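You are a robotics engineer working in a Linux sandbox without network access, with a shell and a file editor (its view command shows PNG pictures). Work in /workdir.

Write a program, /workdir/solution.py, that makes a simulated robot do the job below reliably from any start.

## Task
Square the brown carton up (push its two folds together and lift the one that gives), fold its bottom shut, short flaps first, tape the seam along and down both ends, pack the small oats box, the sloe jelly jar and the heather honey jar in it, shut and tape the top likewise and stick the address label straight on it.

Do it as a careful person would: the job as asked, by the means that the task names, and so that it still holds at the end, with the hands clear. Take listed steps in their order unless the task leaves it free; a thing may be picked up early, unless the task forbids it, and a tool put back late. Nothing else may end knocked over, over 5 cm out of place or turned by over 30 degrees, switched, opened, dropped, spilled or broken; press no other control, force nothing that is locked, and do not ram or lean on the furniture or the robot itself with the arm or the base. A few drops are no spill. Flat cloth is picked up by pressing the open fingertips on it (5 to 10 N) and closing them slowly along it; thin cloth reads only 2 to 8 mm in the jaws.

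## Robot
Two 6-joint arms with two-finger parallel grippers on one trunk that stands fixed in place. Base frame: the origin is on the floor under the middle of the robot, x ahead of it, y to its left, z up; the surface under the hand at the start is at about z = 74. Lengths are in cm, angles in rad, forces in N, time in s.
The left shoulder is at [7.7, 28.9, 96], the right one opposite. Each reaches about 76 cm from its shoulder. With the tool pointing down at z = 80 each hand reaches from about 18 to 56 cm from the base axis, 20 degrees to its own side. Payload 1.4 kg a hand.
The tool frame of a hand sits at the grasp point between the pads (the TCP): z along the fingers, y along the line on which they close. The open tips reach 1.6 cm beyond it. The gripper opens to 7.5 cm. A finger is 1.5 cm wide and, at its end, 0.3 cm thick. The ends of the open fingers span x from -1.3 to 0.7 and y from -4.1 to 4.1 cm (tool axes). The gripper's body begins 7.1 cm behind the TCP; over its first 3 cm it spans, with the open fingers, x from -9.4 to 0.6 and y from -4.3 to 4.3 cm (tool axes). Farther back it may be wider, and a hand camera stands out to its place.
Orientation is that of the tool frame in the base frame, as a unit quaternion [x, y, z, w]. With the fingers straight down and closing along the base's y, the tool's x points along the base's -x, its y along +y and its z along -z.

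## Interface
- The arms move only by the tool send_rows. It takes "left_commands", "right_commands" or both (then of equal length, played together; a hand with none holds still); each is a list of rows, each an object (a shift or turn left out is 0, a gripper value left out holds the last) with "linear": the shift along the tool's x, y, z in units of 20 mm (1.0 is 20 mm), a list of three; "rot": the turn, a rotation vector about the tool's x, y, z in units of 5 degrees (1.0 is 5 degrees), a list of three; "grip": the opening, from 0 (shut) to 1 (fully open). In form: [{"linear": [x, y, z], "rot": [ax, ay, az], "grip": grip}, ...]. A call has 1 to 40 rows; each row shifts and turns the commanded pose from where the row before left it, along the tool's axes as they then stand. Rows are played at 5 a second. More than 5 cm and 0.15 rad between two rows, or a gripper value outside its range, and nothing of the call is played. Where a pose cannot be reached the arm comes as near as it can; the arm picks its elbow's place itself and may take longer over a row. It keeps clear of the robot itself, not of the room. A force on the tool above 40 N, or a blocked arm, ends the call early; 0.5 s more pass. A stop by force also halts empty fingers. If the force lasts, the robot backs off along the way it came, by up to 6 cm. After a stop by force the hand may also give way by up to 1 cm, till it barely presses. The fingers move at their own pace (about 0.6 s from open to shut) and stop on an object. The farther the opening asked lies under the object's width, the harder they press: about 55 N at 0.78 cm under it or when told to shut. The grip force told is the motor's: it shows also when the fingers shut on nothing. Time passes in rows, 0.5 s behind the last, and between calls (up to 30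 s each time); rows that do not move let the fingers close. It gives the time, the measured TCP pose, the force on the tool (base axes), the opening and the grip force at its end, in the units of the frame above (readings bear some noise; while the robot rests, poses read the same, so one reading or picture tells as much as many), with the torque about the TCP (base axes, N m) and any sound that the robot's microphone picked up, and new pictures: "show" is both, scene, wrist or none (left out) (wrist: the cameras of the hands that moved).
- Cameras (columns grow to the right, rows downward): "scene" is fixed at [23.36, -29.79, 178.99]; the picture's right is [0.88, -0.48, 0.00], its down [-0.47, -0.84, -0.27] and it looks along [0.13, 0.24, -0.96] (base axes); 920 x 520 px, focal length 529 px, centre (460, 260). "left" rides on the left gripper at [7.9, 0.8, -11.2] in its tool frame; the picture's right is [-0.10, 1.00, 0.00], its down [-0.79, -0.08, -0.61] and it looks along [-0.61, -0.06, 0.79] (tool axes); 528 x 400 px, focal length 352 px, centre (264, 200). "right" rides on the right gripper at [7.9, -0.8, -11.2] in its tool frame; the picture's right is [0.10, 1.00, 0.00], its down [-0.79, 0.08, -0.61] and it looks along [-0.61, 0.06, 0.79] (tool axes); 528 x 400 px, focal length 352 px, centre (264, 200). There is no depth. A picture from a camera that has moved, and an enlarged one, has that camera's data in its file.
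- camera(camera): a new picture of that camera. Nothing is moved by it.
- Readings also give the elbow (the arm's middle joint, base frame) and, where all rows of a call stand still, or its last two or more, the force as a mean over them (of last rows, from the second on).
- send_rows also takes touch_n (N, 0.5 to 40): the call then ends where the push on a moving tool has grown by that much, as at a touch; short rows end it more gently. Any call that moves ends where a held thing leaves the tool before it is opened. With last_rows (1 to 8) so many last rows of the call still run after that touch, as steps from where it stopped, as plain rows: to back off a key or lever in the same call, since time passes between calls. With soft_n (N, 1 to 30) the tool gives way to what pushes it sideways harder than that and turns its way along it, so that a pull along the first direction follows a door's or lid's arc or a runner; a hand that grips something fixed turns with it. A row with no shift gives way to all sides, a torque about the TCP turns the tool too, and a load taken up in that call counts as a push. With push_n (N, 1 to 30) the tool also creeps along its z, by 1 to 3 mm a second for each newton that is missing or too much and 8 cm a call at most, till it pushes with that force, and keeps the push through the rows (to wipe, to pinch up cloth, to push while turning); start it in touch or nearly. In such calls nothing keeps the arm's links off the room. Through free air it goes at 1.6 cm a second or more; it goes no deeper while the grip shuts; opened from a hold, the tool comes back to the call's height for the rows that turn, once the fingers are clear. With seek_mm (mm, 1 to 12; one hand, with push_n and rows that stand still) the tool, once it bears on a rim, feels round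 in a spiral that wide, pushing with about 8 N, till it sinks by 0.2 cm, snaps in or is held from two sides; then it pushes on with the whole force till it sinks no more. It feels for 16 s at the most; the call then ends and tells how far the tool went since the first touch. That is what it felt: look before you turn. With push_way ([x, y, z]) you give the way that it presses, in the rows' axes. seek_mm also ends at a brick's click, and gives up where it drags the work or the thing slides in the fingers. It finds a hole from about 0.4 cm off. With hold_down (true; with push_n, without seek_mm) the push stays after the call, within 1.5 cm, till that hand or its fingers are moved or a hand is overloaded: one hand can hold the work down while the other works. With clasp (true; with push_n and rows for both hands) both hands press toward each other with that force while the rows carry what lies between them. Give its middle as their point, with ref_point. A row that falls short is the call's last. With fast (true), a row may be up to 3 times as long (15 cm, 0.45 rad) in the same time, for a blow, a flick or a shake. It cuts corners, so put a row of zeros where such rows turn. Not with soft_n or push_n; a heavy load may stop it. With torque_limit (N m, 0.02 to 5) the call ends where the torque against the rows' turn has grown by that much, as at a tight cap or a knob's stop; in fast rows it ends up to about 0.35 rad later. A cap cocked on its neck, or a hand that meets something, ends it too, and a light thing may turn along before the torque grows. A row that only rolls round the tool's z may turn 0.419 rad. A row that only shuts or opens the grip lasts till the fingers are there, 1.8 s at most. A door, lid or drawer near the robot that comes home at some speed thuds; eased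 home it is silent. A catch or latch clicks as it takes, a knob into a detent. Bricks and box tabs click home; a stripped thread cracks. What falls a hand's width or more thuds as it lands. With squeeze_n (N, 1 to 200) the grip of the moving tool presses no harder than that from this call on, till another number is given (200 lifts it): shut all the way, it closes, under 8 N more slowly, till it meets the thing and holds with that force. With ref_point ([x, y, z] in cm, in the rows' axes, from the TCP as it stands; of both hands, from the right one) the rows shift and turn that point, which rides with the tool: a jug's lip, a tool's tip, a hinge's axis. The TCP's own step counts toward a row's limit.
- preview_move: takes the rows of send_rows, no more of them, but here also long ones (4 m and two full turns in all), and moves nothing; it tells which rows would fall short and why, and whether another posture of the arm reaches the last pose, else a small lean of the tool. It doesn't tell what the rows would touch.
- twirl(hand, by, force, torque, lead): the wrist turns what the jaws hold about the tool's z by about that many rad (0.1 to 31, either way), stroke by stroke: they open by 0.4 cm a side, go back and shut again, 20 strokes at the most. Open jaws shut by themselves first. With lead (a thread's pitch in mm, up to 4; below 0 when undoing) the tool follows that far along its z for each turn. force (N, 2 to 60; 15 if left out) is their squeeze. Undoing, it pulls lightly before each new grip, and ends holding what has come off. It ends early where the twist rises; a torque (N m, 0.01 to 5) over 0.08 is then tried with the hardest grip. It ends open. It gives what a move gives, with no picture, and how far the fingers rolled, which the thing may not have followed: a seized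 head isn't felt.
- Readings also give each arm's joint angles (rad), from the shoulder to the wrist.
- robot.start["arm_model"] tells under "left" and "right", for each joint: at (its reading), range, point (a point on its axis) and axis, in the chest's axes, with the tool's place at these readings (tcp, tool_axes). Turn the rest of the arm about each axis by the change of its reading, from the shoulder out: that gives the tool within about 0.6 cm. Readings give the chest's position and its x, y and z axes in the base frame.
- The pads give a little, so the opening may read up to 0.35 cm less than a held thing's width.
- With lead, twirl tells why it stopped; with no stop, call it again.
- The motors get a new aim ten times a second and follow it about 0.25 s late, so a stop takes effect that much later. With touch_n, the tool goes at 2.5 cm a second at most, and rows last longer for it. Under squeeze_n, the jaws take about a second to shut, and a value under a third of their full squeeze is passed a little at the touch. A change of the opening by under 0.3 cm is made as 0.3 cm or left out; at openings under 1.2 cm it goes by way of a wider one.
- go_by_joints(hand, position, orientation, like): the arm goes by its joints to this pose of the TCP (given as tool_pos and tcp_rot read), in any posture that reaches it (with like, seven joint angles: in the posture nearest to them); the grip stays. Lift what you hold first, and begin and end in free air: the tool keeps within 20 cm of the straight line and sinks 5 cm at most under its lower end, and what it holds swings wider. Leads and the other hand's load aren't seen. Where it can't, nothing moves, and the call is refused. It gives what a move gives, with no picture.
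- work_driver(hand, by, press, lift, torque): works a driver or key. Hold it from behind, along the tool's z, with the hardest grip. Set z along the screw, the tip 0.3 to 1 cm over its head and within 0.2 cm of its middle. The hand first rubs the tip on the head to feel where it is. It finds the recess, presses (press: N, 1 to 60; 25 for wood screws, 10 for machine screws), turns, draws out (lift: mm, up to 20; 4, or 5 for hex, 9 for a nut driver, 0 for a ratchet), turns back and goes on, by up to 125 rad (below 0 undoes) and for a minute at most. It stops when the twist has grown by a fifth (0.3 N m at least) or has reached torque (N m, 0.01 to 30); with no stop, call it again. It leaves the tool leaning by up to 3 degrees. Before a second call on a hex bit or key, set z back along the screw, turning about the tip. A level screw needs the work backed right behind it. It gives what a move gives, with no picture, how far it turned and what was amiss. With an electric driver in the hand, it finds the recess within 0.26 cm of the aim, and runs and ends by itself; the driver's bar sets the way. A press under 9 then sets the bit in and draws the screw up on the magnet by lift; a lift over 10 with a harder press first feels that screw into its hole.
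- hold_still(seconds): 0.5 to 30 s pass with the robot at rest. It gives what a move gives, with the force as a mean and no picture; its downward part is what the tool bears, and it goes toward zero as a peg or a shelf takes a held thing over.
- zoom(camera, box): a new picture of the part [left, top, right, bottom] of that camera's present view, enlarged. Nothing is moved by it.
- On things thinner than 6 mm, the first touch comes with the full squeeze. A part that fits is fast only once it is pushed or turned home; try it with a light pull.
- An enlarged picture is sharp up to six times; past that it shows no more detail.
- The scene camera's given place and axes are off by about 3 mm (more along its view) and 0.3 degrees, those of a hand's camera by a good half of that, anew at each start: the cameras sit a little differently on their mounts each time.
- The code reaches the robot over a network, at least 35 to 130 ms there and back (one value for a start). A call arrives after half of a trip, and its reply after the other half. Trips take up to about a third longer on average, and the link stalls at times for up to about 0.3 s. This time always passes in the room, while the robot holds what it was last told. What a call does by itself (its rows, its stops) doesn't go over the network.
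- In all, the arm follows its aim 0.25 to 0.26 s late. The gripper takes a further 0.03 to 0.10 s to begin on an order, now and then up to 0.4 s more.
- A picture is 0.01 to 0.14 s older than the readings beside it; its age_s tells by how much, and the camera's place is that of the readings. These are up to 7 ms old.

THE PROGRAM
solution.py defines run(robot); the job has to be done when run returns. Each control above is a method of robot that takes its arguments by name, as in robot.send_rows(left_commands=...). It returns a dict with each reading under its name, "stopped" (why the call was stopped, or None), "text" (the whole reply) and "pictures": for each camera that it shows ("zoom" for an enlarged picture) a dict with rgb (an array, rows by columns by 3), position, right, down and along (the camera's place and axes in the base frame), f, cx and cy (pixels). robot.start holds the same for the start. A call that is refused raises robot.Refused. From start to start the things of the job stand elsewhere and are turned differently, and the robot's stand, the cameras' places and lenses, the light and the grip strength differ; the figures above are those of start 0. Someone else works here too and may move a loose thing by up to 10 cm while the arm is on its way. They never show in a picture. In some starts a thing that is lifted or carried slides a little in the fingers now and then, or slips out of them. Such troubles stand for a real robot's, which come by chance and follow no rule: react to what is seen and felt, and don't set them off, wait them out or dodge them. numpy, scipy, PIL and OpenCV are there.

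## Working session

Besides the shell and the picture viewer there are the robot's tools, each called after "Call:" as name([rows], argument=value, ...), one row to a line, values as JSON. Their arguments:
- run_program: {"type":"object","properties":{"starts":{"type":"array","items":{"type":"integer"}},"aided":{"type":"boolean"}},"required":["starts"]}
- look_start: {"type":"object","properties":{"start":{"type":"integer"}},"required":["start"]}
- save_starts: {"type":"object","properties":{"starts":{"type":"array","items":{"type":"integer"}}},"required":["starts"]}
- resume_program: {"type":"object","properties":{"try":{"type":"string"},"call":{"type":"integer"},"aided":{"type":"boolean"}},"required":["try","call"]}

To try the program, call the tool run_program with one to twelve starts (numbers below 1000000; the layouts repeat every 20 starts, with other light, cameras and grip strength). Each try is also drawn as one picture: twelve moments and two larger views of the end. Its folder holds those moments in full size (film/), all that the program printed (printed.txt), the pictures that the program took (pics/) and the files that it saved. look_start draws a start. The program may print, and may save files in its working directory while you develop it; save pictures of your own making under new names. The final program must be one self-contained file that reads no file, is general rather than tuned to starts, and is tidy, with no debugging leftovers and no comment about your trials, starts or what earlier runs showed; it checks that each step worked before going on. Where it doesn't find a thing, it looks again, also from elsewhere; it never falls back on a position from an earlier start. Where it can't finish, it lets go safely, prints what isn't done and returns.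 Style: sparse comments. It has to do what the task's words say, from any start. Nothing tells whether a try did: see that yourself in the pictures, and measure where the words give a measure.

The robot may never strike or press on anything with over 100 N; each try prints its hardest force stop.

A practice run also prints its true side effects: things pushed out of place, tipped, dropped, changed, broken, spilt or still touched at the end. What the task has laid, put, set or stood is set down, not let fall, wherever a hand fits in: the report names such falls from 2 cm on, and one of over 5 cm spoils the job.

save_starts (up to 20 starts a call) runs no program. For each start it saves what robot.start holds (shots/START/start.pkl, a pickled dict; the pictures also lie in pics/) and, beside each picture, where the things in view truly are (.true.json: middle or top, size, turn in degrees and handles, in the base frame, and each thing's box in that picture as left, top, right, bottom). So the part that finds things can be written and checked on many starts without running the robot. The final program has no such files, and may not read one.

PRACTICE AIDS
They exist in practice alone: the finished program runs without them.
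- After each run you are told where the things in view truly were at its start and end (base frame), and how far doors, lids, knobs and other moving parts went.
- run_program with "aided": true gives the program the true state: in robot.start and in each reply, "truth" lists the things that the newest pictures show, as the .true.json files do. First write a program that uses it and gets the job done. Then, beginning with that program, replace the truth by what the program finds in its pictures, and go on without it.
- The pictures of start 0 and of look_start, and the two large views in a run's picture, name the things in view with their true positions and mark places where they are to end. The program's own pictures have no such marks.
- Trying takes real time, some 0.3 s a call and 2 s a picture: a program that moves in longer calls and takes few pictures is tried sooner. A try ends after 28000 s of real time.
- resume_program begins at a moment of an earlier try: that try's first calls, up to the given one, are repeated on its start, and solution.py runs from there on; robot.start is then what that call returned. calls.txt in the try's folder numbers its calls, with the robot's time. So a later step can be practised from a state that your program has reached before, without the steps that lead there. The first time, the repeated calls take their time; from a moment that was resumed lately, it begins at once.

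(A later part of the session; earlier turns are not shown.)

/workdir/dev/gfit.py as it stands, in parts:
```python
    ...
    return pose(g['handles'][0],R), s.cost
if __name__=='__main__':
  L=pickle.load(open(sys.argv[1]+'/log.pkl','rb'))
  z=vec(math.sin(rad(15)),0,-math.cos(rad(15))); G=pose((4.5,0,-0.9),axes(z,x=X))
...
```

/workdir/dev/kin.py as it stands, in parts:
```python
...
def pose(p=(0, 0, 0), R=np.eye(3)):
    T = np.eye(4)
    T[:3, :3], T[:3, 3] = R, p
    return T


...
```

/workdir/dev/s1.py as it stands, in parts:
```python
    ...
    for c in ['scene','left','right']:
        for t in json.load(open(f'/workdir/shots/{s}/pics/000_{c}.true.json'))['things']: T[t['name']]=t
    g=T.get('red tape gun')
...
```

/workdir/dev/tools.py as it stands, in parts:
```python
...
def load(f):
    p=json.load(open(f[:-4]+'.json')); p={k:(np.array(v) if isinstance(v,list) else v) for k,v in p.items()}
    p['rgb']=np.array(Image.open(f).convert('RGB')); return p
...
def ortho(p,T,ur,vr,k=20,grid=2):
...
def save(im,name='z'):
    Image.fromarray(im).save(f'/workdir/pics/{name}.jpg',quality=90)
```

Call:
run_program(starts=[10,11,12,13,14,15,16,17,18,19], aided=true)

```text
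start 10: the program ran to its end; ended at 3 s after 4 calls; force stops 0; side effects: none; picture: runs/015_start10/film.png
truly, at the start (base frame, cm): brown carton middle [37.7, -29.7, 74.2], turned -116.0 degrees; small oats box middle [37.0, 12.7, 75.8], turned 154.0 degrees; brown carton inside top [33.7, -27.7, 81.8], turned -116.0 degrees; sloe jelly jar middle [26.6, -3.3, 77.1], turned -102.0 degrees; heather honey jar middle [25.5, 7.6, 77.1], turned -49.0 degrees; address label middle [51.8, -4.0, 81.5], turned -71.0 degrees; brown carton left bottom flap middle [31.6, -22.8, 74.8], turned to 0.0 degrees (shut 90.0, open 0.0); brown carton front bottom flap middle [29.7, -25.8, 74.2], turned to 0.0 degrees (shut 90.0, open 0.0); brown carton left wall middle [39.2, -26.5, 74.8], turned to 2.0 degrees (shut 90.0, open 0.0); brown carton left top flap middle [46.9, -30.2, 74.8], turned to 0.0 degrees (shut 90.0, open 0.0); brown carton back bottom flap middle [23.2, -39.3, 75.1], turned to 0.0 degrees (shut 90.0, open 0.0); brown carton front top flap middle [45.7, -33.6, 74.2], turned to 0.0 degrees (shut 90.0, open 0.0); brown carton back wall middle [31.1, -43.2, 75.1], turned to 178.0 degrees (shut 90.0, open 0.0); label feeder middle [54.3, -3.1, 77.7], turned -71.0 degrees; brown carton back top flap middle [39.1, -47.0, 75.1], turned to 0.0 degrees (shut 90.0, open 0.0); carton leaflet middle [63.1, -34.4, 87.3], turned -92.0 degrees
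truly, at the end (base frame, cm): brown carton middle [37.7, -29.7, 74.2], turned -116.0 degrees; small oats box middle [37.0, 12.7, 75.8], turned 154.0 degrees; brown carton inside top [33.7, -27.7, 81.8], turned -116.0 degrees; sloe jelly jar middle [26.6, -3.3, 77.1], turned -102.0 degrees; heather honey jar middle [25.5, 7.6, 77.1], turned -49.0 degrees; address label middle [51.8, -4.0, 81.5], turned -71.0 degrees; brown carton back wall middle [31.1, -43.2, 75.1], turned to 178.0 degrees (shut 90.0, open 0.0); brown carton back bottom flap middle [23.2, -39.3, 75.1], turned to 0.0 degrees (shut 90.0, open 0.0); brown carton right bottom flap middle [22.0, -42.6, 74.4], turned to -0.0 degrees (shut 90.0, open 0.0); brown carton back top flap middle [39.1, -47.0, 75.1], turned to 0.0 degrees (shut 90.0, open 0.0); red tape gun middle [38.9, -64.7, 76.9], turned 2.0 degrees; brown carton front bottom flap middle [29.7, -25.8, 74.2], turned to 0.0 degrees (shut 90.0, open 0.0); brown carton front top flap middle [45.7, -33.6, 74.2], turned to 0.0 degrees (shut 90.0, open 0.0); brown carton left wall middle [39.2, -26.5, 74.8], turned to 2.0 degrees (shut 90.0, open 0.0); brown carton left bottom flap middle [31.6, -22.8, 74.8], turned to 0.0 degrees (shut 90.0, open 0.0); brown carton left top flap middle [46.9, -30.2, 74.8], turned to 0.0 degrees (shut 90.0, open 0.0)
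truly, parts that move: brown carton left bottom flap turns from 90 (shut) to 0 (open) degrees: 0 at the start, 0 to 0 on the way, 0 at the end; brown carton front bottom flap turns from 90 (shut) to 0 (open) degrees: 0 at the start, 0 to 0 on the way, 0 at the end; brown carton left wall turns from 90 (shut) to 0 (open) degrees: 2 at the start, 2 to 2 on the way, 2 at the end; brown carton left top flap turns from 90 (shut) to 0 (open) degrees: 0 at the start, 0 to 0 on the way, 0 at the end; brown carton back bottom flap turns from 90 (shut) to 0 (open) degrees: 0 at the start, 0 to 0 on the way, 0 at the end; brown carton front top flap turns from 90 (shut) to 0 (open) degrees: 0 at the start, 0 to 0 on the way, 0 at the end; brown carton back wall turns from 90 (shut) to 0 (open) degrees: 178 at the start, 178 to 178 on the way, 178 at the end; brown carton back top flap turns from 90 (shut) to 0 (open) degrees: 0 at the start, 0 to 0 on the way, 0 at the end

start 11: the program ran to its end; ended at 3 s after 4 calls; force stops 0; side effects: none; picture: runs/015_start11/film.png
truly, at the start (base frame, cm): brown carton middle [34.8, -8.5, 74.2], turned -86.0 degrees; small oats box middle [41.6, 27.5, 75.8], turned 144.0 degrees; brown carton inside top [30.3, -8.9, 81.8], turned -86.0 degrees; sloe jelly jar middle [34.0, 12.8, 77.1], turned -140.0 degrees; heather honey jar middle [44.4, 17.5, 77.1], turned 138.0 degrees; address label middle [56.8, 24.7, 81.5], turned -103.0 degrees; brown carton left bottom flap middle [26.1, -5.7, 74.8], turned to 0.0 degrees (shut 90.0, open 0.0); brown carton front bottom flap middle [25.9, -9.2, 74.2], turned to 0.0 degrees (shut 90.0, open 0.0); brown carton left wall middle [34.5, -5.0, 74.8], turned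 to 2.0 degrees (shut 90.0, open 0.0); brown carton left top flap middle [43.0, -4.4, 74.8], turned to 0.0 degrees (shut 90.0, open 0.0); brown carton back bottom flap middle [27.1, -24.2, 75.1], turned to 0.0 degrees (shut 90.0, open 0.0); brown carton front top flap middle [43.7, -7.9, 74.2], turned to 0.0 degrees (shut 90.0, open 0.0); brown carton back wall middle [35.9, -23.5, 75.1], turned to 178.0 degrees (shut 90.0, open 0.0); label feeder middle [59.4, 24.1, 77.7], turned -103.0 degrees; brown carton back top flap middle [44.8, -22.8, 75.1], turned to 0.0 degrees (shut 90.0, open 0.0); red tape gun middle [43.7, -40.9, 76.9], turned 12.0 degrees
truly, at the end (base frame, cm): brown carton middle [34.8, -8.5, 74.2], turned -86.0 degrees; small oats box middle [41.6, 27.5, 75.8], turned 144.0 degrees; brown carton inside top [30.3, -8.9, 81.8], turned -86.0 degrees; sloe jelly jar middle [34.0, 12.8, 77.1], turned -140.0 degrees; heather honey jar middle [44.4, 17.5, 77.1], turned 138.0 degrees; address label middle [56.8, 24.7, 81.5], turned -103.0 degrees; red tape gun middle [43.7, -40.9, 76.9], turned 12.0 degrees; brown carton right bottom flap middle [27.7, -27.6, 74.4], turned to -0.0 degrees (shut 90.0, open 0.0); brown carton right wall middle [36.2, -27.0, 74.4], turned to 2.0 degrees (shut 90.0, open 0.0); brown carton back bottom flap middle [27.1, -24.2, 75.1], turned to 0.0 degrees (shut 90.0, open 0.0); brown carton back wall middle [35.9, -23.5, 75.1], turned to 178.0 degrees (shut 90.0, open 0.0); label feeder middle [59.4, 24.1, 77.7], turned -103.0 degrees; brown carton back top flap middle [44.8, -22.8, 75.1], turned to 0.0 degrees (shut 90.0, open 0.0)
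truly, parts that move: brown carton left bottom flap turns from 90 (shut) to 0 (open) degrees: 0 at the start, 0 to 0 on the way, 0 at the end; brown carton front bottom flap turns from 90 (shut) to 0 (open) degrees: 0 at the start, 0 to 0 on the way, 0 at the end; brown carton left wall turns from 90 (shut) to 0 (open) degrees: 2 at the start, 2 to 2 on the way, 2 at the end; brown carton left top flap turns from 90 (shut) to 0 (open) degrees: 0 at the start, 0 to 0 on the way, 0 at the end; brown carton back bottom flap turns from 90 (shut) to 0 (open) degrees: 0 at the start, 0 to 0 on the way, 0 at the end; brown carton front top flap turns from 90 (shut) to 0 (open) degrees: 0 at the start, 0 to 0 on the way, 0 at the end; brown carton back wall turns from 90 (shut) to 0 (open) degrees: 178 at the start, 178 to 178 on the way, 178 at the end; brown carton back top flap turns from 90 (shut) to 0 (open) degrees: 0 at the start, 0 to 0 on the way, 0 at the end

start 12: the program ran to its end; ended at 3 s after 4 calls; force stops 0; side effects: none; picture: runs/015_start12/film.png
truly, at the start (base frame, cm): brown carton middle [49.4, -14.4, 74.2], turned -58.0 degrees; small oats box middle [70.7, 4.4, 75.8], turned -80.0 degrees; brown carton inside top [45.6, -16.7, 81.8], turned -58.0 degrees; sloe jelly jar middle [41.1, 7.0, 77.1], turned 58.0 degrees; heather honey jar middle [41.6, 19.0, 77.1], turned 121.0 degrees; address label middle [55.5, 17.2, 81.5], turned -78.0 degrees; brown carton left bottom flap middle [40.4, -15.9, 74.8], turned to 0.0 degrees (shut 90.0, open 0.0); brown carton front bottom flap middle [41.9, -19.0, 74.2], turned to 0.0 degrees (shut 90.0, open 0.0); brown carton left wall middle [47.6, -11.4, 74.8], turned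 to 2.0 degrees (shut 90.0, open 0.0); brown carton back bottom flap middle [49.8, -31.8, 75.1], turned to 0.0 degrees (shut 90.0, open 0.0); brown carton left top flap middle [54.8, -6.9, 74.8], turned to 0.0 degrees (shut 90.0, open 0.0); brown carton back wall middle [57.3, -27.1, 75.1], turned to 178.0 degrees (shut 90.0, open 0.0); brown carton front top flap middle [57.0, -9.7, 74.2], turned to 0.0 degrees (shut 90.0, open 0.0); brown carton back top flap middle [64.9, -22.4, 75.1], turned to 0.0 degrees (shut 90.0, open 0.0)
truly, at the end (base frame, cm): brown carton middle [49.4, -14.4, 74.2], turned -58.0 degrees; small oats box middle [70.7, 4.4, 75.8], turned -80.0 degrees; brown carton inside top [45.6, -16.7, 81.8], turned -58.0 degrees; sloe jelly jar middle [41.1, 7.0, 77.1], turned 58.0 degrees; heather honey jar middle [41.6, 19.0, 77.1], turned 121.0 degrees; address label middle [55.5, 17.2, 81.5], turned -78.0 degrees; label feeder middle [58.0, 17.8, 77.7], turned -78.0 degrees; brown carton back bottom flap middle [49.8, -31.8, 75.1], turned to 0.0 degrees (shut 90.0, open 0.0); brown carton right bottom flap middle [52.0, -34.5, 74.4], turned to -0.0 degrees (shut 90.0, open 0.0)
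truly, parts that move: brown carton left bottom flap turns from 90 (shut) to 0 (open) degrees: 0 at the start, 0 to 0 on the way, 0 at the end; brown carton front bottom flap turns from 90 (shut) to 0 (open) degrees: 0 at the start, 0 to 0 on the way, 0 at the end; brown carton left wall turns from 90 (shut) to 0 (open) degrees: 2 at the start, 2 to 2 on the way, 2 at the end; brown carton back bottom flap turns from 90 (shut) to 0 (open) degrees: 0 at the start, 0 to 0 on the way, 0 at the end; brown carton left top flap turns from 90 (shut) to 0 (open) degrees: 0 at the start, 0 to 0 on the way, 0 at the end; brown carton back wall turns from 90 (shut) to 0 (open) degrees: 178 at the start, 178 to 178 on the way, 178 at the end; brown carton front top flap turns from 90 (shut) to 0 (open) degrees: 0 at the start, 0 to 0 on the way, 0 at the end; brown carton back top flap turns from 90 (shut) to 0 (open) degrees: 0 at the start, 0 to 0 on the way, 0 at the end

start 13: the program ran to its end; ended at 3 s after 4 calls; force stops 0; side effects: none; picture: runs/015_start13/film.png
truly, at the start (base frame, cm): small oats box middle [33.7, 13.1, 75.8], turned -134.0 degrees; brown carton inside top [35.1, -20.0, 81.8], turned -86.0 degrees; sloe jelly jar middle [42.3, 0.0, 77.1], turned -162.0 degrees; heather honey jar middle [56.8, 4.0, 77.1], turned 83.0 degrees; address label middle [50.6, 17.5, 81.5], turned -91.0 degrees; brown carton left bottom flap middle [30.8, -16.8, 74.8], turned to 0.0 degrees (shut 90.0, open 0.0); brown carton front bottom flap middle [30.7, -20.3, 74.2], turned to 0.0 degrees (shut 90.0, open 0.0); brown carton left wall middle [39.3, -16.2, 74.8], turned to 2.0 degrees (shut 90.0, open 0.0); brown carton back bottom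 flap middle [31.6, -35.3, 75.1], turned to 0.0 degrees (shut 90.0, open 0.0); brown carton back wall middle [40.5, -34.7, 75.1], turned to 178.0 degrees (shut 90.0, open 0.0); brown carton left top flap middle [47.8, -15.7, 74.8], turned to 0.0 degrees (shut 90.0, open 0.0); brown carton front top flap middle [48.4, -19.2, 74.2], turned to 0.0 degrees (shut 90.0, open 0.0); brown carton back top flap middle [49.3, -34.1, 75.1], turned to 0.0 degrees (shut 90.0, open 0.0); label feeder middle [53.2, 17.4, 77.7], turned -91.0 degrees; carton leaflet middle [74.1, -27.2, 87.3], turned -85.0 degrees
truly, at the end (base frame, cm): brown carton middle [39.5, -19.7, 74.2], turned -86.0 degrees; small oats box middle [33.7, 13.1, 75.8], turned -134.0 degrees; brown carton inside top [35.1, -20.0, 81.8], turned -86.0 degrees; sloe jelly jar middle [42.3, 0.0, 77.1], turned -162.0 degrees; heather honey jar middle [56.8, 4.0, 77.1], turned 83.0 degrees; address label middle [50.6, 17.5, 81.5], turned -91.0 degrees; brown carton right bottom flap middle [32.2, -38.7, 74.4], turned to -0.0 degrees (shut 90.0, open 0.0); brown carton back bottom flap middle [31.6, -35.3, 75.1], turned to 0.0 degrees (shut 90.0, open 0.0); brown carton back wall middle [40.5, -34.7, 75.1], turned to 178.0 degrees (shut 90.0, open 0.0); red tape gun middle [44.7, -60.5, 76.9], turned 11.0 degrees; label feeder middle [53.2, 17.4, 77.7], turned -91.0 degrees; brown carton back top flap middle [49.3, -34.1, 75.1], turned to 0.0 degrees (shut 90.0, open 0.0); brown carton front bottom flap middle [30.7, -20.3, 74.2], turned to 0.0 degrees (shut 90.0, open 0.0)
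truly, parts that move: brown carton left bottom flap turns from 90 (shut) to 0 (open) degrees: 0 at the start, 0 to 0 on the way, 0 at the end; brown carton front bottom flap turns from 90 (shut) to 0 (open) degrees: 0 at the start, 0 to 0 on the way, 0 at the end; brown carton left wall turns from 90 (shut) to 0 (open) degrees: 2 at the start, 2 to 2 on the way, 2 at the end; brown carton back bottom flap turns from 90 (shut) to 0 (open) degrees: 0 at the start, 0 to 0 on the way, 0 at the end; brown carton back wall turns from 90 (shut) to 0 (open) degrees: 178 at the start, 178 to 178 on the way, 178 at the end; brown carton left top flap turns from 90 (shut) to 0 (open) degrees: 0 at the start, 0 to 0 on the way, 0 at the end; brown carton front top flap turns from 90 (shut) to 0 (open) degrees: 0 at the start, 0 to 0 on the way, 0 at the end; brown carton back top flap turns from 90 (shut) to 0 (open) degrees: 0 at the start, 0 to 0 on the way, 0 at the end

start 14: the program ran to its end; ended at 3 s after 4 calls; force stops 0; side effects: none; picture: runs/015_start14/film.png
truly, at the start (base frame, cm): brown carton middle [51.8, -15.5, 74.2], turned -90.0 degrees; small oats box middle [58.0, 0.4, 75.8], turned -177.0 degrees; brown carton inside top [47.3, -15.5, 81.8], turned -90.0 degrees; sloe jelly jar middle [53.6, 17.6, 77.1], turned 177.0 degrees; heather honey jar middle [46.6, 7.9, 77.1], turned -158.0 degrees; address label middle [62.8, 13.0, 81.5], turned -90.0 degrees; brown carton left bottom flap middle [43.3, -12.0, 74.8], turned to 0.0 degrees (shut 90.0, open 0.0); brown carton front bottom flap middle [42.9, -15.5, 74.2], turned to 0.0 degrees (shut 90.0, open 0.0); brown carton back bottom flap middle [42.9, -30.5, 75.1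], turned to 0.0 degrees (shut 90.0, open 0.0); brown carton left wall middle [51.8, -12.0, 74.8], turned to 2.0 degrees (shut 90.0, open 0.0); brown carton back wall middle [51.8, -30.5, 75.1], turned to 178.0 degrees (shut 90.0, open 0.0); brown carton left top flap middle [60.3, -12.0, 74.8], turned to 0.0 degrees (shut 90.0, open 0.0); label feeder middle [65.4, 13.0, 77.7], turned -90.0 degrees; brown carton front top flap middle [60.7, -15.5, 74.2], turned to 0.0 degrees (shut 90.0, open 0.0); brown carton back top flap middle [60.7, -30.5, 75.1], turned to 0.0 degrees (shut 90.0, open 0.0)
truly, at the end (base frame, cm): brown carton middle [51.8, -15.5, 74.2], turned -90.0 degrees; small oats box middle [58.0, 0.4, 75.8], turned -177.0 degrees; brown carton inside top [47.3, -15.5, 81.8], turned -90.0 degrees; sloe jelly jar middle [53.6, 17.6, 77.1], turned 177.0 degrees; heather honey jar middle [46.6, 7.9, 77.1], turned -158.0 degrees; address label middle [62.8, 13.0, 81.5], turned -90.0 degrees; brown carton right bottom flap middle [43.3, -34.0, 74.4], turned to -0.0 degrees (shut 90.0, open 0.0); brown carton back bottom flap middle [42.9, -30.5, 75.1], turned to 0.0 degrees (shut 90.0, open 0.0); red tape gun middle [54.7, -58.1, 76.9], turned 10.0 degrees; brown carton right wall middle [51.8, -34.0, 74.4], turned to 2.0 degrees (shut 90.0, open 0.0)
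truly, parts that move: brown carton left bottom flap turns from 90 (shut) to 0 (open) degrees: 0 at the start, 0 to 0 on the way, 0 at the end; brown carton front bottom flap turns from 90 (shut) to 0 (open) degrees: 0 at the start, 0 to 0 on the way, 0 at the end; brown carton back bottom flap turns from 90 (shut) to 0 (open) degrees: 0 at the start, 0 to 0 on the way, 0 at the end; brown carton left wall turns from 90 (shut) to 0 (open) degrees: 2 at the start, 2 to 2 on the way, 2 at the end; brown carton back wall turns from 90 (shut) to 0 (open) degrees: 178 at the start, 178 to 178 on the way, 178 at the end; brown carton left top flap turns from 90 (shut) to 0 (open) degrees: 0 at the start, 0 to 0 on the way, 0 at the end; brown carton front top flap turns from 90 (shut) to 0 (open) degrees: 0 at the start, 0 to 0 on the way, 0 at the end; brown carton back top flap turns from 90 (shut) to 0 (open) degrees: 0 at the start, 0 to 0 on the way, 0 at the end

start 15: the program ran to its end; ended at 3 s after 4 calls; force stops 0; side effects: none; picture: runs/015_start15/film.png
truly, at the start (base frame, cm): brown carton middle [51.4, -25.5, 74.2], turned -74.0 degrees; small oats box middle [51.7, 10.7, 75.8], turned -113.0 degrees; brown carton inside top [47.1, -26.7, 81.8], turned -74.0 degrees; sloe jelly jar middle [37.0, -4.3, 77.1], turned -154.0 degrees; heather honey jar middle [55.6, -8.4, 77.1], turned -164.0 degrees; address label middle [66.3, 4.3, 81.5], turned -84.0 degrees; brown carton left bottom flap middle [42.3, -24.4, 74.8], turned to 0.0 degrees (shut 90.0, open 0.0); brown carton front bottom flap middle [42.9, -27.9, 74.2], turned to 0.0 degrees (shut 90.0, open 0.0); brown carton left wall middle [50.5, -22.2, 74.8],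 turned to 2.0 degrees (shut 90.0, open 0.0); brown carton back bottom flap middle [46.9, -42.4, 75.1], turned to 0.0 degrees (shut 90.0, open 0.0); brown carton left top flap middle [58.7, -19.9, 74.8], turned to 0.0 degrees (shut 90.0, open 0.0); brown carton back wall middle [55.5, -40.0, 75.1], turned to 178.0 degrees (shut 90.0, open 0.0); brown carton front top flap middle [60.0, -23.2, 74.2], turned to 0.0 degrees (shut 90.0, open 0.0); brown carton back top flap middle [64.0, -37.6, 75.1], turned to 0.0 degrees (shut 90.0, open 0.0)
truly, at the end (base frame, cm): brown carton middle [51.4, -25.5, 74.2], turned -74.0 degrees; small oats box middle [51.7, 10.7, 75.8], turned -113.0 degrees; brown carton inside top [47.1, -26.7, 81.8], turned -74.0 degrees; sloe jelly jar middle [37.0, -4.3, 77.1], turned -154.0 degrees; heather honey jar middle [55.6, -8.4, 77.1], turned -164.0 degrees; address label middle [66.3, 4.3, 81.5], turned -84.0 degrees; brown carton back bottom flap middle [46.9, -42.4, 75.1], turned to 0.0 degrees (shut 90.0, open 0.0); red tape gun middle [48.2, -60.9, 76.9], turned 19.0 degrees; brown carton front bottom flap middle [42.9, -27.9, 74.2], turned to 0.0 degrees (shut 90.0, open 0.0)
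truly, parts that move: brown carton left bottom flap turns from 90 (shut) to 0 (open) degrees: 0 at the start, 0 to 0 on the way, 0 at the end; brown carton front bottom flap turns from 90 (shut) to 0 (open) degrees: 0 at the start, 0 to 0 on the way, 0 at the end; brown carton left wall turns from 90 (shut) to 0 (open) degrees: 2 at the start, 2 to 2 on the way, 2 at the end; brown carton back bottom flap turns from 90 (shut) to 0 (open) degrees: 0 at the start, 0 to 0 on the way, 0 at the end; brown carton left top flap turns from 90 (shut) to 0 (open) degrees: 0 at the start, 0 to 0 on the way, 0 at the end; brown carton back wall turns from 90 (shut) to 0 (open) degrees: 178 at the start, 178 to 178 on the way, 178 at the end; brown carton front top flap turns from 90 (shut) to 0 (open) degrees: 0 at the start, 0 to 0 on the way, 0 at the end; brown carton back top flap turns from 90 (shut) to 0 (open) degrees: 0 at the start, 0 to 0 on the way, 0 at the end

start 16: the program ran to its end; ended at 3 s after 4 calls; force stops 0; side effects: none; picture: runs/015_start16/film.png
truly, at the start (base frame, cm): brown carton middle [49.9, -21.6, 74.2], turned -79.0 degrees; small oats box middle [58.2, -1.9, 75.8], turned 45.0 degrees; brown carton inside top [45.5, -22.4, 81.8], turned -79.0 degrees; sloe jelly jar middle [40.9, 16.3, 77.1], turned -86.0 degrees; heather honey jar middle [48.8, 9.4, 77.1], turned 41.0 degrees; address label middle [60.5, 15.1, 81.5], turned -83.0 degrees; brown carton left bottom flap middle [40.9, -19.8, 74.8], turned to 0.0 degrees (shut 90.0, open 0.0); brown carton front bottom flap middle [41.2, -23.3, 74.2], turned to 0.0 degrees (shut 90.0, open 0.0); brown carton left wall middle [49.2, -18.1, 74.8], turned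 to 2.0 degrees (shut 90.0, open 0.0); brown carton left top flap middle [57.5, -16.5, 74.8], turned to 0.0 degrees (shut 90.0, open 0.0); brown carton back bottom flap middle [44.1, -38.0, 75.1], turned to 0.0 degrees (shut 90.0, open 0.0); brown carton front top flap middle [58.6, -19.9, 74.2], turned to 0.0 degrees (shut 90.0, open 0.0); brown carton back wall middle [52.8, -36.3, 75.1], turned to 178.0 degrees (shut 90.0, open 0.0); brown carton back top flap middle [61.5, -34.6, 75.1], turned to 0.0 degrees (shut 90.0, open 0.0)
truly, at the end (base frame, cm): brown carton middle [49.9, -21.6, 74.2], turned -79.0 degrees; small oats box middle [58.2, -1.9, 75.8], turned 45.0 degrees; brown carton inside top [45.5, -22.4, 81.8], turned -79.0 degrees; sloe jelly jar middle [40.9, 16.3, 77.1], turned -86.0 degrees; heather honey jar middle [48.8, 9.4, 77.1], turned 41.0 degrees; address label middle [60.5, 15.1, 81.5], turned -83.0 degrees; brown carton back bottom flap middle [44.1, -38.0, 75.1], turned to 0.0 degrees (shut 90.0, open 0.0); brown carton back wall middle [52.8, -36.3, 75.1], turned to 178.0 degrees (shut 90.0, open 0.0)
truly, parts that move: brown carton left bottom flap turns from 90 (shut) to 0 (open) degrees: 0 at the start, 0 to 0 on the way, 0 at the end; brown carton front bottom flap turns from 90 (shut) to 0 (open) degrees: 0 at the start, 0 to 0 on the way, 0 at the end; brown carton left wall turns from 90 (shut) to 0 (open) degrees: 2 at the start, 2 to 2 on the way, 2 at the end; brown carton left top flap turns from 90 (shut) to 0 (open) degrees: 0 at the start, 0 to 0 on the way, 0 at the end; brown carton back bottom flap turns from 90 (shut) to 0 (open) degrees: 0 at the start, 0 to 0 on the way, 0 at the end; brown carton front top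 flap turns from 90 (shut) to 0 (open) degrees: 0 at the start, 0 to 0 on the way, 0 at the end; brown carton back wall turns from 90 (shut) to 0 (open) degrees: 178 at the start, 178 to 178 on the way, 178 at the end; brown carton back top flap turns from 90 (shut) to 0 (open) degrees: 0 at the start, 0 to 0 on the way, 0 at the end

start 17: the program ran to its end; ended at 3 s after 4 calls; force stops 0; side effects: none; picture: runs/015_start17/film.png
truly, at the start (base frame, cm): small oats box middle [36.7, 12.1, 75.8], turned 163.0 degrees; brown carton inside top [37.3, -25.5, 81.8], turned -90.0 degrees; sloe jelly jar middle [53.6, -7.8, 77.1], turned 66.0 degrees; heather honey jar middle [40.0, 1.6, 77.1], turned -54.0 degrees; address label middle [52.8, 3.0, 81.5], turned -90.0 degrees; brown carton front bottom flap middle [32.9, -25.5, 74.2], turned to 0.0 degrees (shut 90.0, open 0.0); brown carton back bottom flap middle [32.9, -40.5, 75.1], turned to 0.0 degrees (shut 90.0, open 0.0); brown carton left bottom flap middle [33.3, -22.0, 74.8], turned to 0.0 degrees (shut 90.0, open 0.0); brown carton back wall middle [41.8, -40.5, 75.1], turned to 178.0 degrees (shut 90.0, open 0.0); brown carton left wall middle [41.8, -22.0, 74.8], turned to 2.0 degrees (shut 90.0, open 0.0); brown carton front top flap middle [50.7, -25.5, 74.2], turned to 0.0 degrees (shut 90.0, open 0.0); brown carton left top flap middle [50.3, -22.0, 74.8], turned to 0.0 degrees (shut 90.0, open 0.0); brown carton back top flap middle [50.7, -40.5, 75.1], turned to 0.0 degrees (shut 90.0, open 0.0); red tape gun middle [44.7, -68.1, 76.9], turned 10.0 degrees
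truly, at the end (base frame, cm): brown carton middle [41.8, -25.5, 74.2], turned -90.0 degrees; small oats box middle [36.7, 12.1, 75.8], turned 163.0 degrees; brown carton inside top [37.3, -25.5, 81.8], turned -90.0 degrees; sloe jelly jar middle [53.6, -7.8, 77.1], turned 66.0 degrees; heather honey jar middle [40.0, 1.6, 77.1], turned -54.0 degrees; address label middle [52.8, 3.0, 81.5], turned -90.0 degrees; brown carton back bottom flap middle [32.9, -40.5, 75.1], turned to 0.0 degrees (shut 90.0, open 0.0); brown carton back wall middle [41.8, -40.5, 75.1], turned to 178.0 degrees (shut 90.0, open 0.0); brown carton back top flap middle [50.7, -40.5, 75.1], turned to 0.0 degrees (shut 90.0, open 0.0); brown carton front bottom flap middle [32.9, -25.5, 74.2], turned to 0.0 degrees (shut 90.0, open 0.0); red tape gun middle [44.7, -68.1, 76.9], turned 10.0 degrees; brown carton left bottom flap middle [33.3, -22.0, 74.8], turned to 0.0 degrees (shut 90.0, open 0.0); brown carton left wall middle [41.8, -22.0, 74.8], turned to 2.0 degrees (shut 90.0, open 0.0)
truly, parts that move: brown carton front bottom flap turns from 90 (shut) to 0 (open) degrees: 0 at the start, 0 to 0 on the way, 0 at the end; brown carton back bottom flap turns from 90 (shut) to 0 (open) degrees: 0 at the start, 0 to 0 on the way, 0 at the end; brown carton left bottom flap turns from 90 (shut) to 0 (open) degrees: 0 at the start, 0 to 0 on the way, 0 at the end; brown carton back wall turns from 90 (shut) to 0 (open) degrees: 178 at the start, 178 to 178 on the way, 178 at the end; brown carton left wall turns from 90 (shut) to 0 (open) degrees: 2 at the start, 2 to 2 on the way, 2 at the end; brown carton front top flap turns from 90 (shut) to 0 (open) degrees: 0 at the start, 0 to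 0 on the way, 0 at the end; brown carton left top flap turns from 90 (shut) to 0 (open) degrees: 0 at the start, 0 to 0 on the way, 0 at the end; brown carton back top flap turns from 90 (shut) to 0 (open) degrees: 0 at the start, 0 to 0 on the way, 0 at the end

start 18: the program ran to its end; ended at 3 s after 4 calls; force stops 0; side effects: none; picture: runs/015_start18/film.png
truly, at the start (base frame, cm): brown carton middle [35.8, -14.1, 74.2], turned -90.0 degrees; small oats box middle [36.4, 14.4, 75.8], turned -87.0 degrees; brown carton inside top [31.3, -14.1, 81.8], turned -90.0 degrees; sloe jelly jar middle [28.1, 10.5, 77.1], turned -88.0 degrees; heather honey jar middle [25.6, 23.6, 77.1], turned 91.0 degrees; address label middle [51.6, 17.3, 81.5], turned -62.0 degrees; brown carton left bottom flap middle [27.3, -10.6, 74.8], turned to 0.0 degrees (shut 90.0, open 0.0); brown carton left wall middle [35.8, -10.6, 74.8], turned to 2.0 degrees (shut 90.0, open 0.0); brown carton front bottom flap middle [26.9, -14.1, 74.2], turned to 0.0 degrees (shut 90.0, open 0.0); brown carton left top flap middle [44.3, -10.6, 74.8], turned to 0.0 degrees (shut 90.0, open 0.0); brown carton front top flap middle [44.7, -14.1, 74.2], turned to 0.0 degrees (shut 90.0, open 0.0); brown carton back bottom flap middle [27.0, -29.1, 75.1], turned to 0.0 degrees (shut 90.0, open 0.0); brown carton back wall middle [35.9, -29.1, 75.1], turned to 178.0 degrees (shut 90.0, open 0.0); brown carton back top flap middle [44.7, -29.1, 75.1], turned to 0.0 degrees (shut 90.0, open 0.0); label feeder middle [53.9, 18.5, 77.7], turned -62.0 degrees; carton leaflet middle [68.9, -29.4, 87.3], turned -89.0 degrees
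truly, at the end (base frame, cm): brown carton middle [35.8, -14.1, 74.2], turned -90.0 degrees; small oats box middle [36.4, 14.4, 75.8], turned -87.0 degrees; brown carton inside top [31.3, -14.1, 81.8], turned -90.0 degrees; sloe jelly jar middle [28.1, 10.5, 77.1], turned -88.0 degrees; heather honey jar middle [25.6, 23.6, 77.1], turned 91.0 degrees; address label middle [51.6, 17.3, 81.5], turned -62.0 degrees; red tape gun middle [40.3, -56.8, 76.9], turned 19.0 degrees; brown carton right bottom flap middle [27.4, -32.6, 74.4], turned to -0.0 degrees (shut 90.0, open 0.0); brown carton right wall middle [35.9, -32.6, 74.4], turned to 2.0 degrees (shut 90.0, open 0.0); brown carton back bottom flap middle [27.0, -29.1, 75.1], turned to 0.0 degrees (shut 90.0, open 0.0); label feeder middle [53.9, 18.5, 77.7], turned -62.0 degrees; brown carton back wall middle [35.9, -29.1, 75.1], turned to 178.0 degrees (shut 90.0, open 0.0); brown carton right top flap middle [44.4, -32.6, 74.4], turned to -0.0 degrees (shut 90.0, open 0.0); brown carton back top flap middle [44.7, -29.1, 75.1], turned to 0.0 degrees (shut 90.0, open 0.0)
truly, parts that move: brown carton left bottom flap turns from 90 (shut) to 0 (open) degrees: 0 at the start, 0 to 0 on the way, 0 at the end; brown carton left wall turns from 90 (shut) to 0 (open) degrees: 2 at the start, 2 to 2 on the way, 2 at the end; brown carton front bottom flap turns from 90 (shut) to 0 (open) degrees: 0 at the start, 0 to 0 on the way, 0 at the end; brown carton left top flap turns from 90 (shut) to 0 (open) degrees: 0 at the start, 0 to 0 on the way, 0 at the end; brown carton front top flap turns from 90 (shut) to 0 (open) degrees: 0 at the start, 0 to 0 on the way, 0 at the end; brown carton back bottom flap turns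 from 90 (shut) to 0 (open) degrees: 0 at the start, 0 to 0 on the way, 0 at the end; brown carton back wall turns from 90 (shut) to 0 (open) degrees: 178 at the start, 178 to 178 on the way, 178 at the end; brown carton back top flap turns from 90 (shut) to 0 (open) degrees: 0 at the start, 0 to 0 on the way, 0 at the end

start 19: the program ran to its end; ended at 3 s after 4 calls; force stops 0; side effects: none; picture: runs/015_start19/film.png
truly, at the start (base frame, cm): brown carton middle [53.1, -23.9, 74.2], turned -88.0 degrees; small oats box middle [54.9, -5.8, 75.8], turned -6.0 degrees; brown carton inside top [48.7, -24.1, 81.8], turned -88.0 degrees; sloe jelly jar middle [33.0, 0.1, 77.1], turned -14.0 degrees; heather honey jar middle [39.1, 9.5, 77.1], turned -95.0 degrees; address label middle [57.8, 8.0, 81.5], turned -90.0 degrees; brown carton left bottom flap middle [44.5, -20.8, 74.8], turned to 0.0 degrees (shut 90.0, open 0.0); brown carton front bottom flap middle [44.2, -24.3, 74.2], turned to 0.0 degrees (shut 90.0, open 0.0); brown carton back bottom flap middle [44.8, -39.3, 75.1], turned to 0.0 degrees (shut 90.0, open 0.0); brown carton left wall middle [53.0, -20.4, 74.8], turned to 2.0 degrees (shut 90.0, open 0.0); brown carton back wall middle [53.7, -38.9, 75.1], turned to 178.0 degrees (shut 90.0, open 0.0); brown carton left top flap middle [61.5, -20.1, 74.8], turned to 0.0 degrees (shut 90.0, open 0.0); brown carton front top flap middle [62.0, -23.6, 74.2], turned to 0.0 degrees (shut 90.0, open 0.0); brown carton back top flap middle [62.6, -38.6, 75.1], turned to 0.0 degrees (shut 90.0, open 0.0)
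truly, at the end (base frame, cm): brown carton middle [53.1, -23.9, 74.2], turned -88.0 degrees; small oats box middle [54.9, -5.8, 75.8], turned -6.0 degrees; brown carton inside top [48.7, -24.1, 81.8], turned -88.0 degrees; sloe jelly jar middle [33.0, 0.1, 77.1], turned -14.0 degrees; heather honey jar middle [39.1, 9.5, 77.1], turned -95.0 degrees; address label middle [57.8, 8.0, 81.5], turned -90.0 degrees; brown carton back bottom flap middle [44.8, -39.3, 75.1], turned to 0.0 degrees (shut 90.0, open 0.0); red tape gun middle [49.7, -63.1, 76.9], turned 10.0 degrees; brown carton back wall middle [53.7, -38.9, 75.1], turned to 178.0 degrees (shut 90.0, open 0.0); brown carton front bottom flap middle [44.2, -24.3, 74.2], turned to 0.0 degrees (shut 90.0, open 0.0)
truly, parts that move: brown carton left bottom flap turns from 90 (shut) to 0 (open) degrees: 0 at the start, 0 to 0 on the way, 0 at the end; brown carton front bottom flap turns from 90 (shut) to 0 (open) degrees: 0 at the start, 0 to 0 on the way, 0 at the end; brown carton back bottom flap turns from 90 (shut) to 0 (open) degrees: 0 at the start, 0 to 0 on the way, 0 at the end; brown carton left wall turns from 90 (shut) to 0 (open) degrees: 2 at the start, 2 to 2 on the way, 2 at the end; brown carton back wall turns from 90 (shut) to 0 (open) degrees: 178 at the start, 178 to 178 on the way, 178 at the end; brown carton left top flap turns from 90 (shut) to 0 (open) degrees: 0 at the start, 0 to 0 on the way, 0 at the end; brown carton front top flap turns from 90 (shut) to 0 (open) degrees: 0 at the start, 0 to 0 on the way, 0 at the end; brown carton back top flap turns from 90 (shut) to 0 (open) degrees: 0 at the start, 0 to 0 on the way, 0 at the end
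```

```bash
cd /workdir/dev; cat > lay.py <<'EOF'
exec(open('/workdir/dev/tools.py').read())
import pickle
def survey(s):
    d=glob.glob(f'/workdir/runs/01[45]_start{s}')[0]
    T={}
    for c in ['scene','left','right']:
        for t in json.load(open(f'/workdir/shots/{s}/pics/000_{c}.true.json'))['things']: T[t['name']]=t
    for l in pickle.load(open(d+'/log.pkl','rb')):
        for t in l['truth']: T[t['name']]=t
    P={c:load(sorted(glob.glob(d+f'/pics/*_{c}.png'))[-1]) for c in ('scene','left','right')}
    return T,P
if __name__=='__main__':
    ims=[]
    for s in range(20):
        T,P=survey(s)
        F=pose((0,0,74),np.column_stack([-Y,X,Z]))
        im=ortho(P['scene'],F,(-45,85),(0,90),k=3.4,grid=10)
        cv2.putText(im,str(s),(5,40),0,1,(255,0,0),2)
        ims.append(im)
        g=T.get('red tape gun'); l=T.get('carton leaflet')
        print(s,'gun',g and (g['handles'][0][:2],g['yaw']),'leaf',l and (l['centre'][:2],l['yaw']))
    save(np.vstack([np.hstack(ims[i:i+4]) for i in range(0,20,4)]))
EOF
python3 lay.py
```

```text
0 gun ([37.8, -59.8], -5.0) leaf None
1 gun ([34.9, -65.3], -11.0) leaf ([71.9, -32.1], -77.0)
2 gun ([30.8, -59.7], 24.0) leaf ([67.3, -13.8], -94.0)
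3 gun ([42.8, -58.1], 23.0) leaf None
4 gun ([33.8, -67.7], 31.0) leaf ([67.5, -23.6], -76.0)
5 gun ([31.0, -68.5], 15.0) leaf ([63.5, -31.6], -90.0)
6 gun ([30.3, -54.8], 18.0) leaf None
7 gun ([35.7, -57.9], 24.0) leaf None
8 gun None leaf None
9 gun ([40.7, -68.8], 31.0) leaf None
10 gun ([29.6, -66.8], 2.0) leaf ([63.1, -34.4], -92.0)
11 gun ([34.9, -44.6], 12.0) leaf None
12 gun None leaf None
13 gun ([35.8, -63.9], 11.0) leaf ([74.1, -27.2], -85.0)
14 gun ([45.8, -61.5], 10.0) leaf None
15 gun ([39.9, -65.5], 19.0) leaf None
16 gun None leaf None
17 gun ([35.8, -71.4], 10.0) leaf None
18 gun ([32.1, -61.5], 19.0) leaf ([68.9, -29.4], -89.0)
19 gun ([40.8, -66.4], 10.0) leaf None
```

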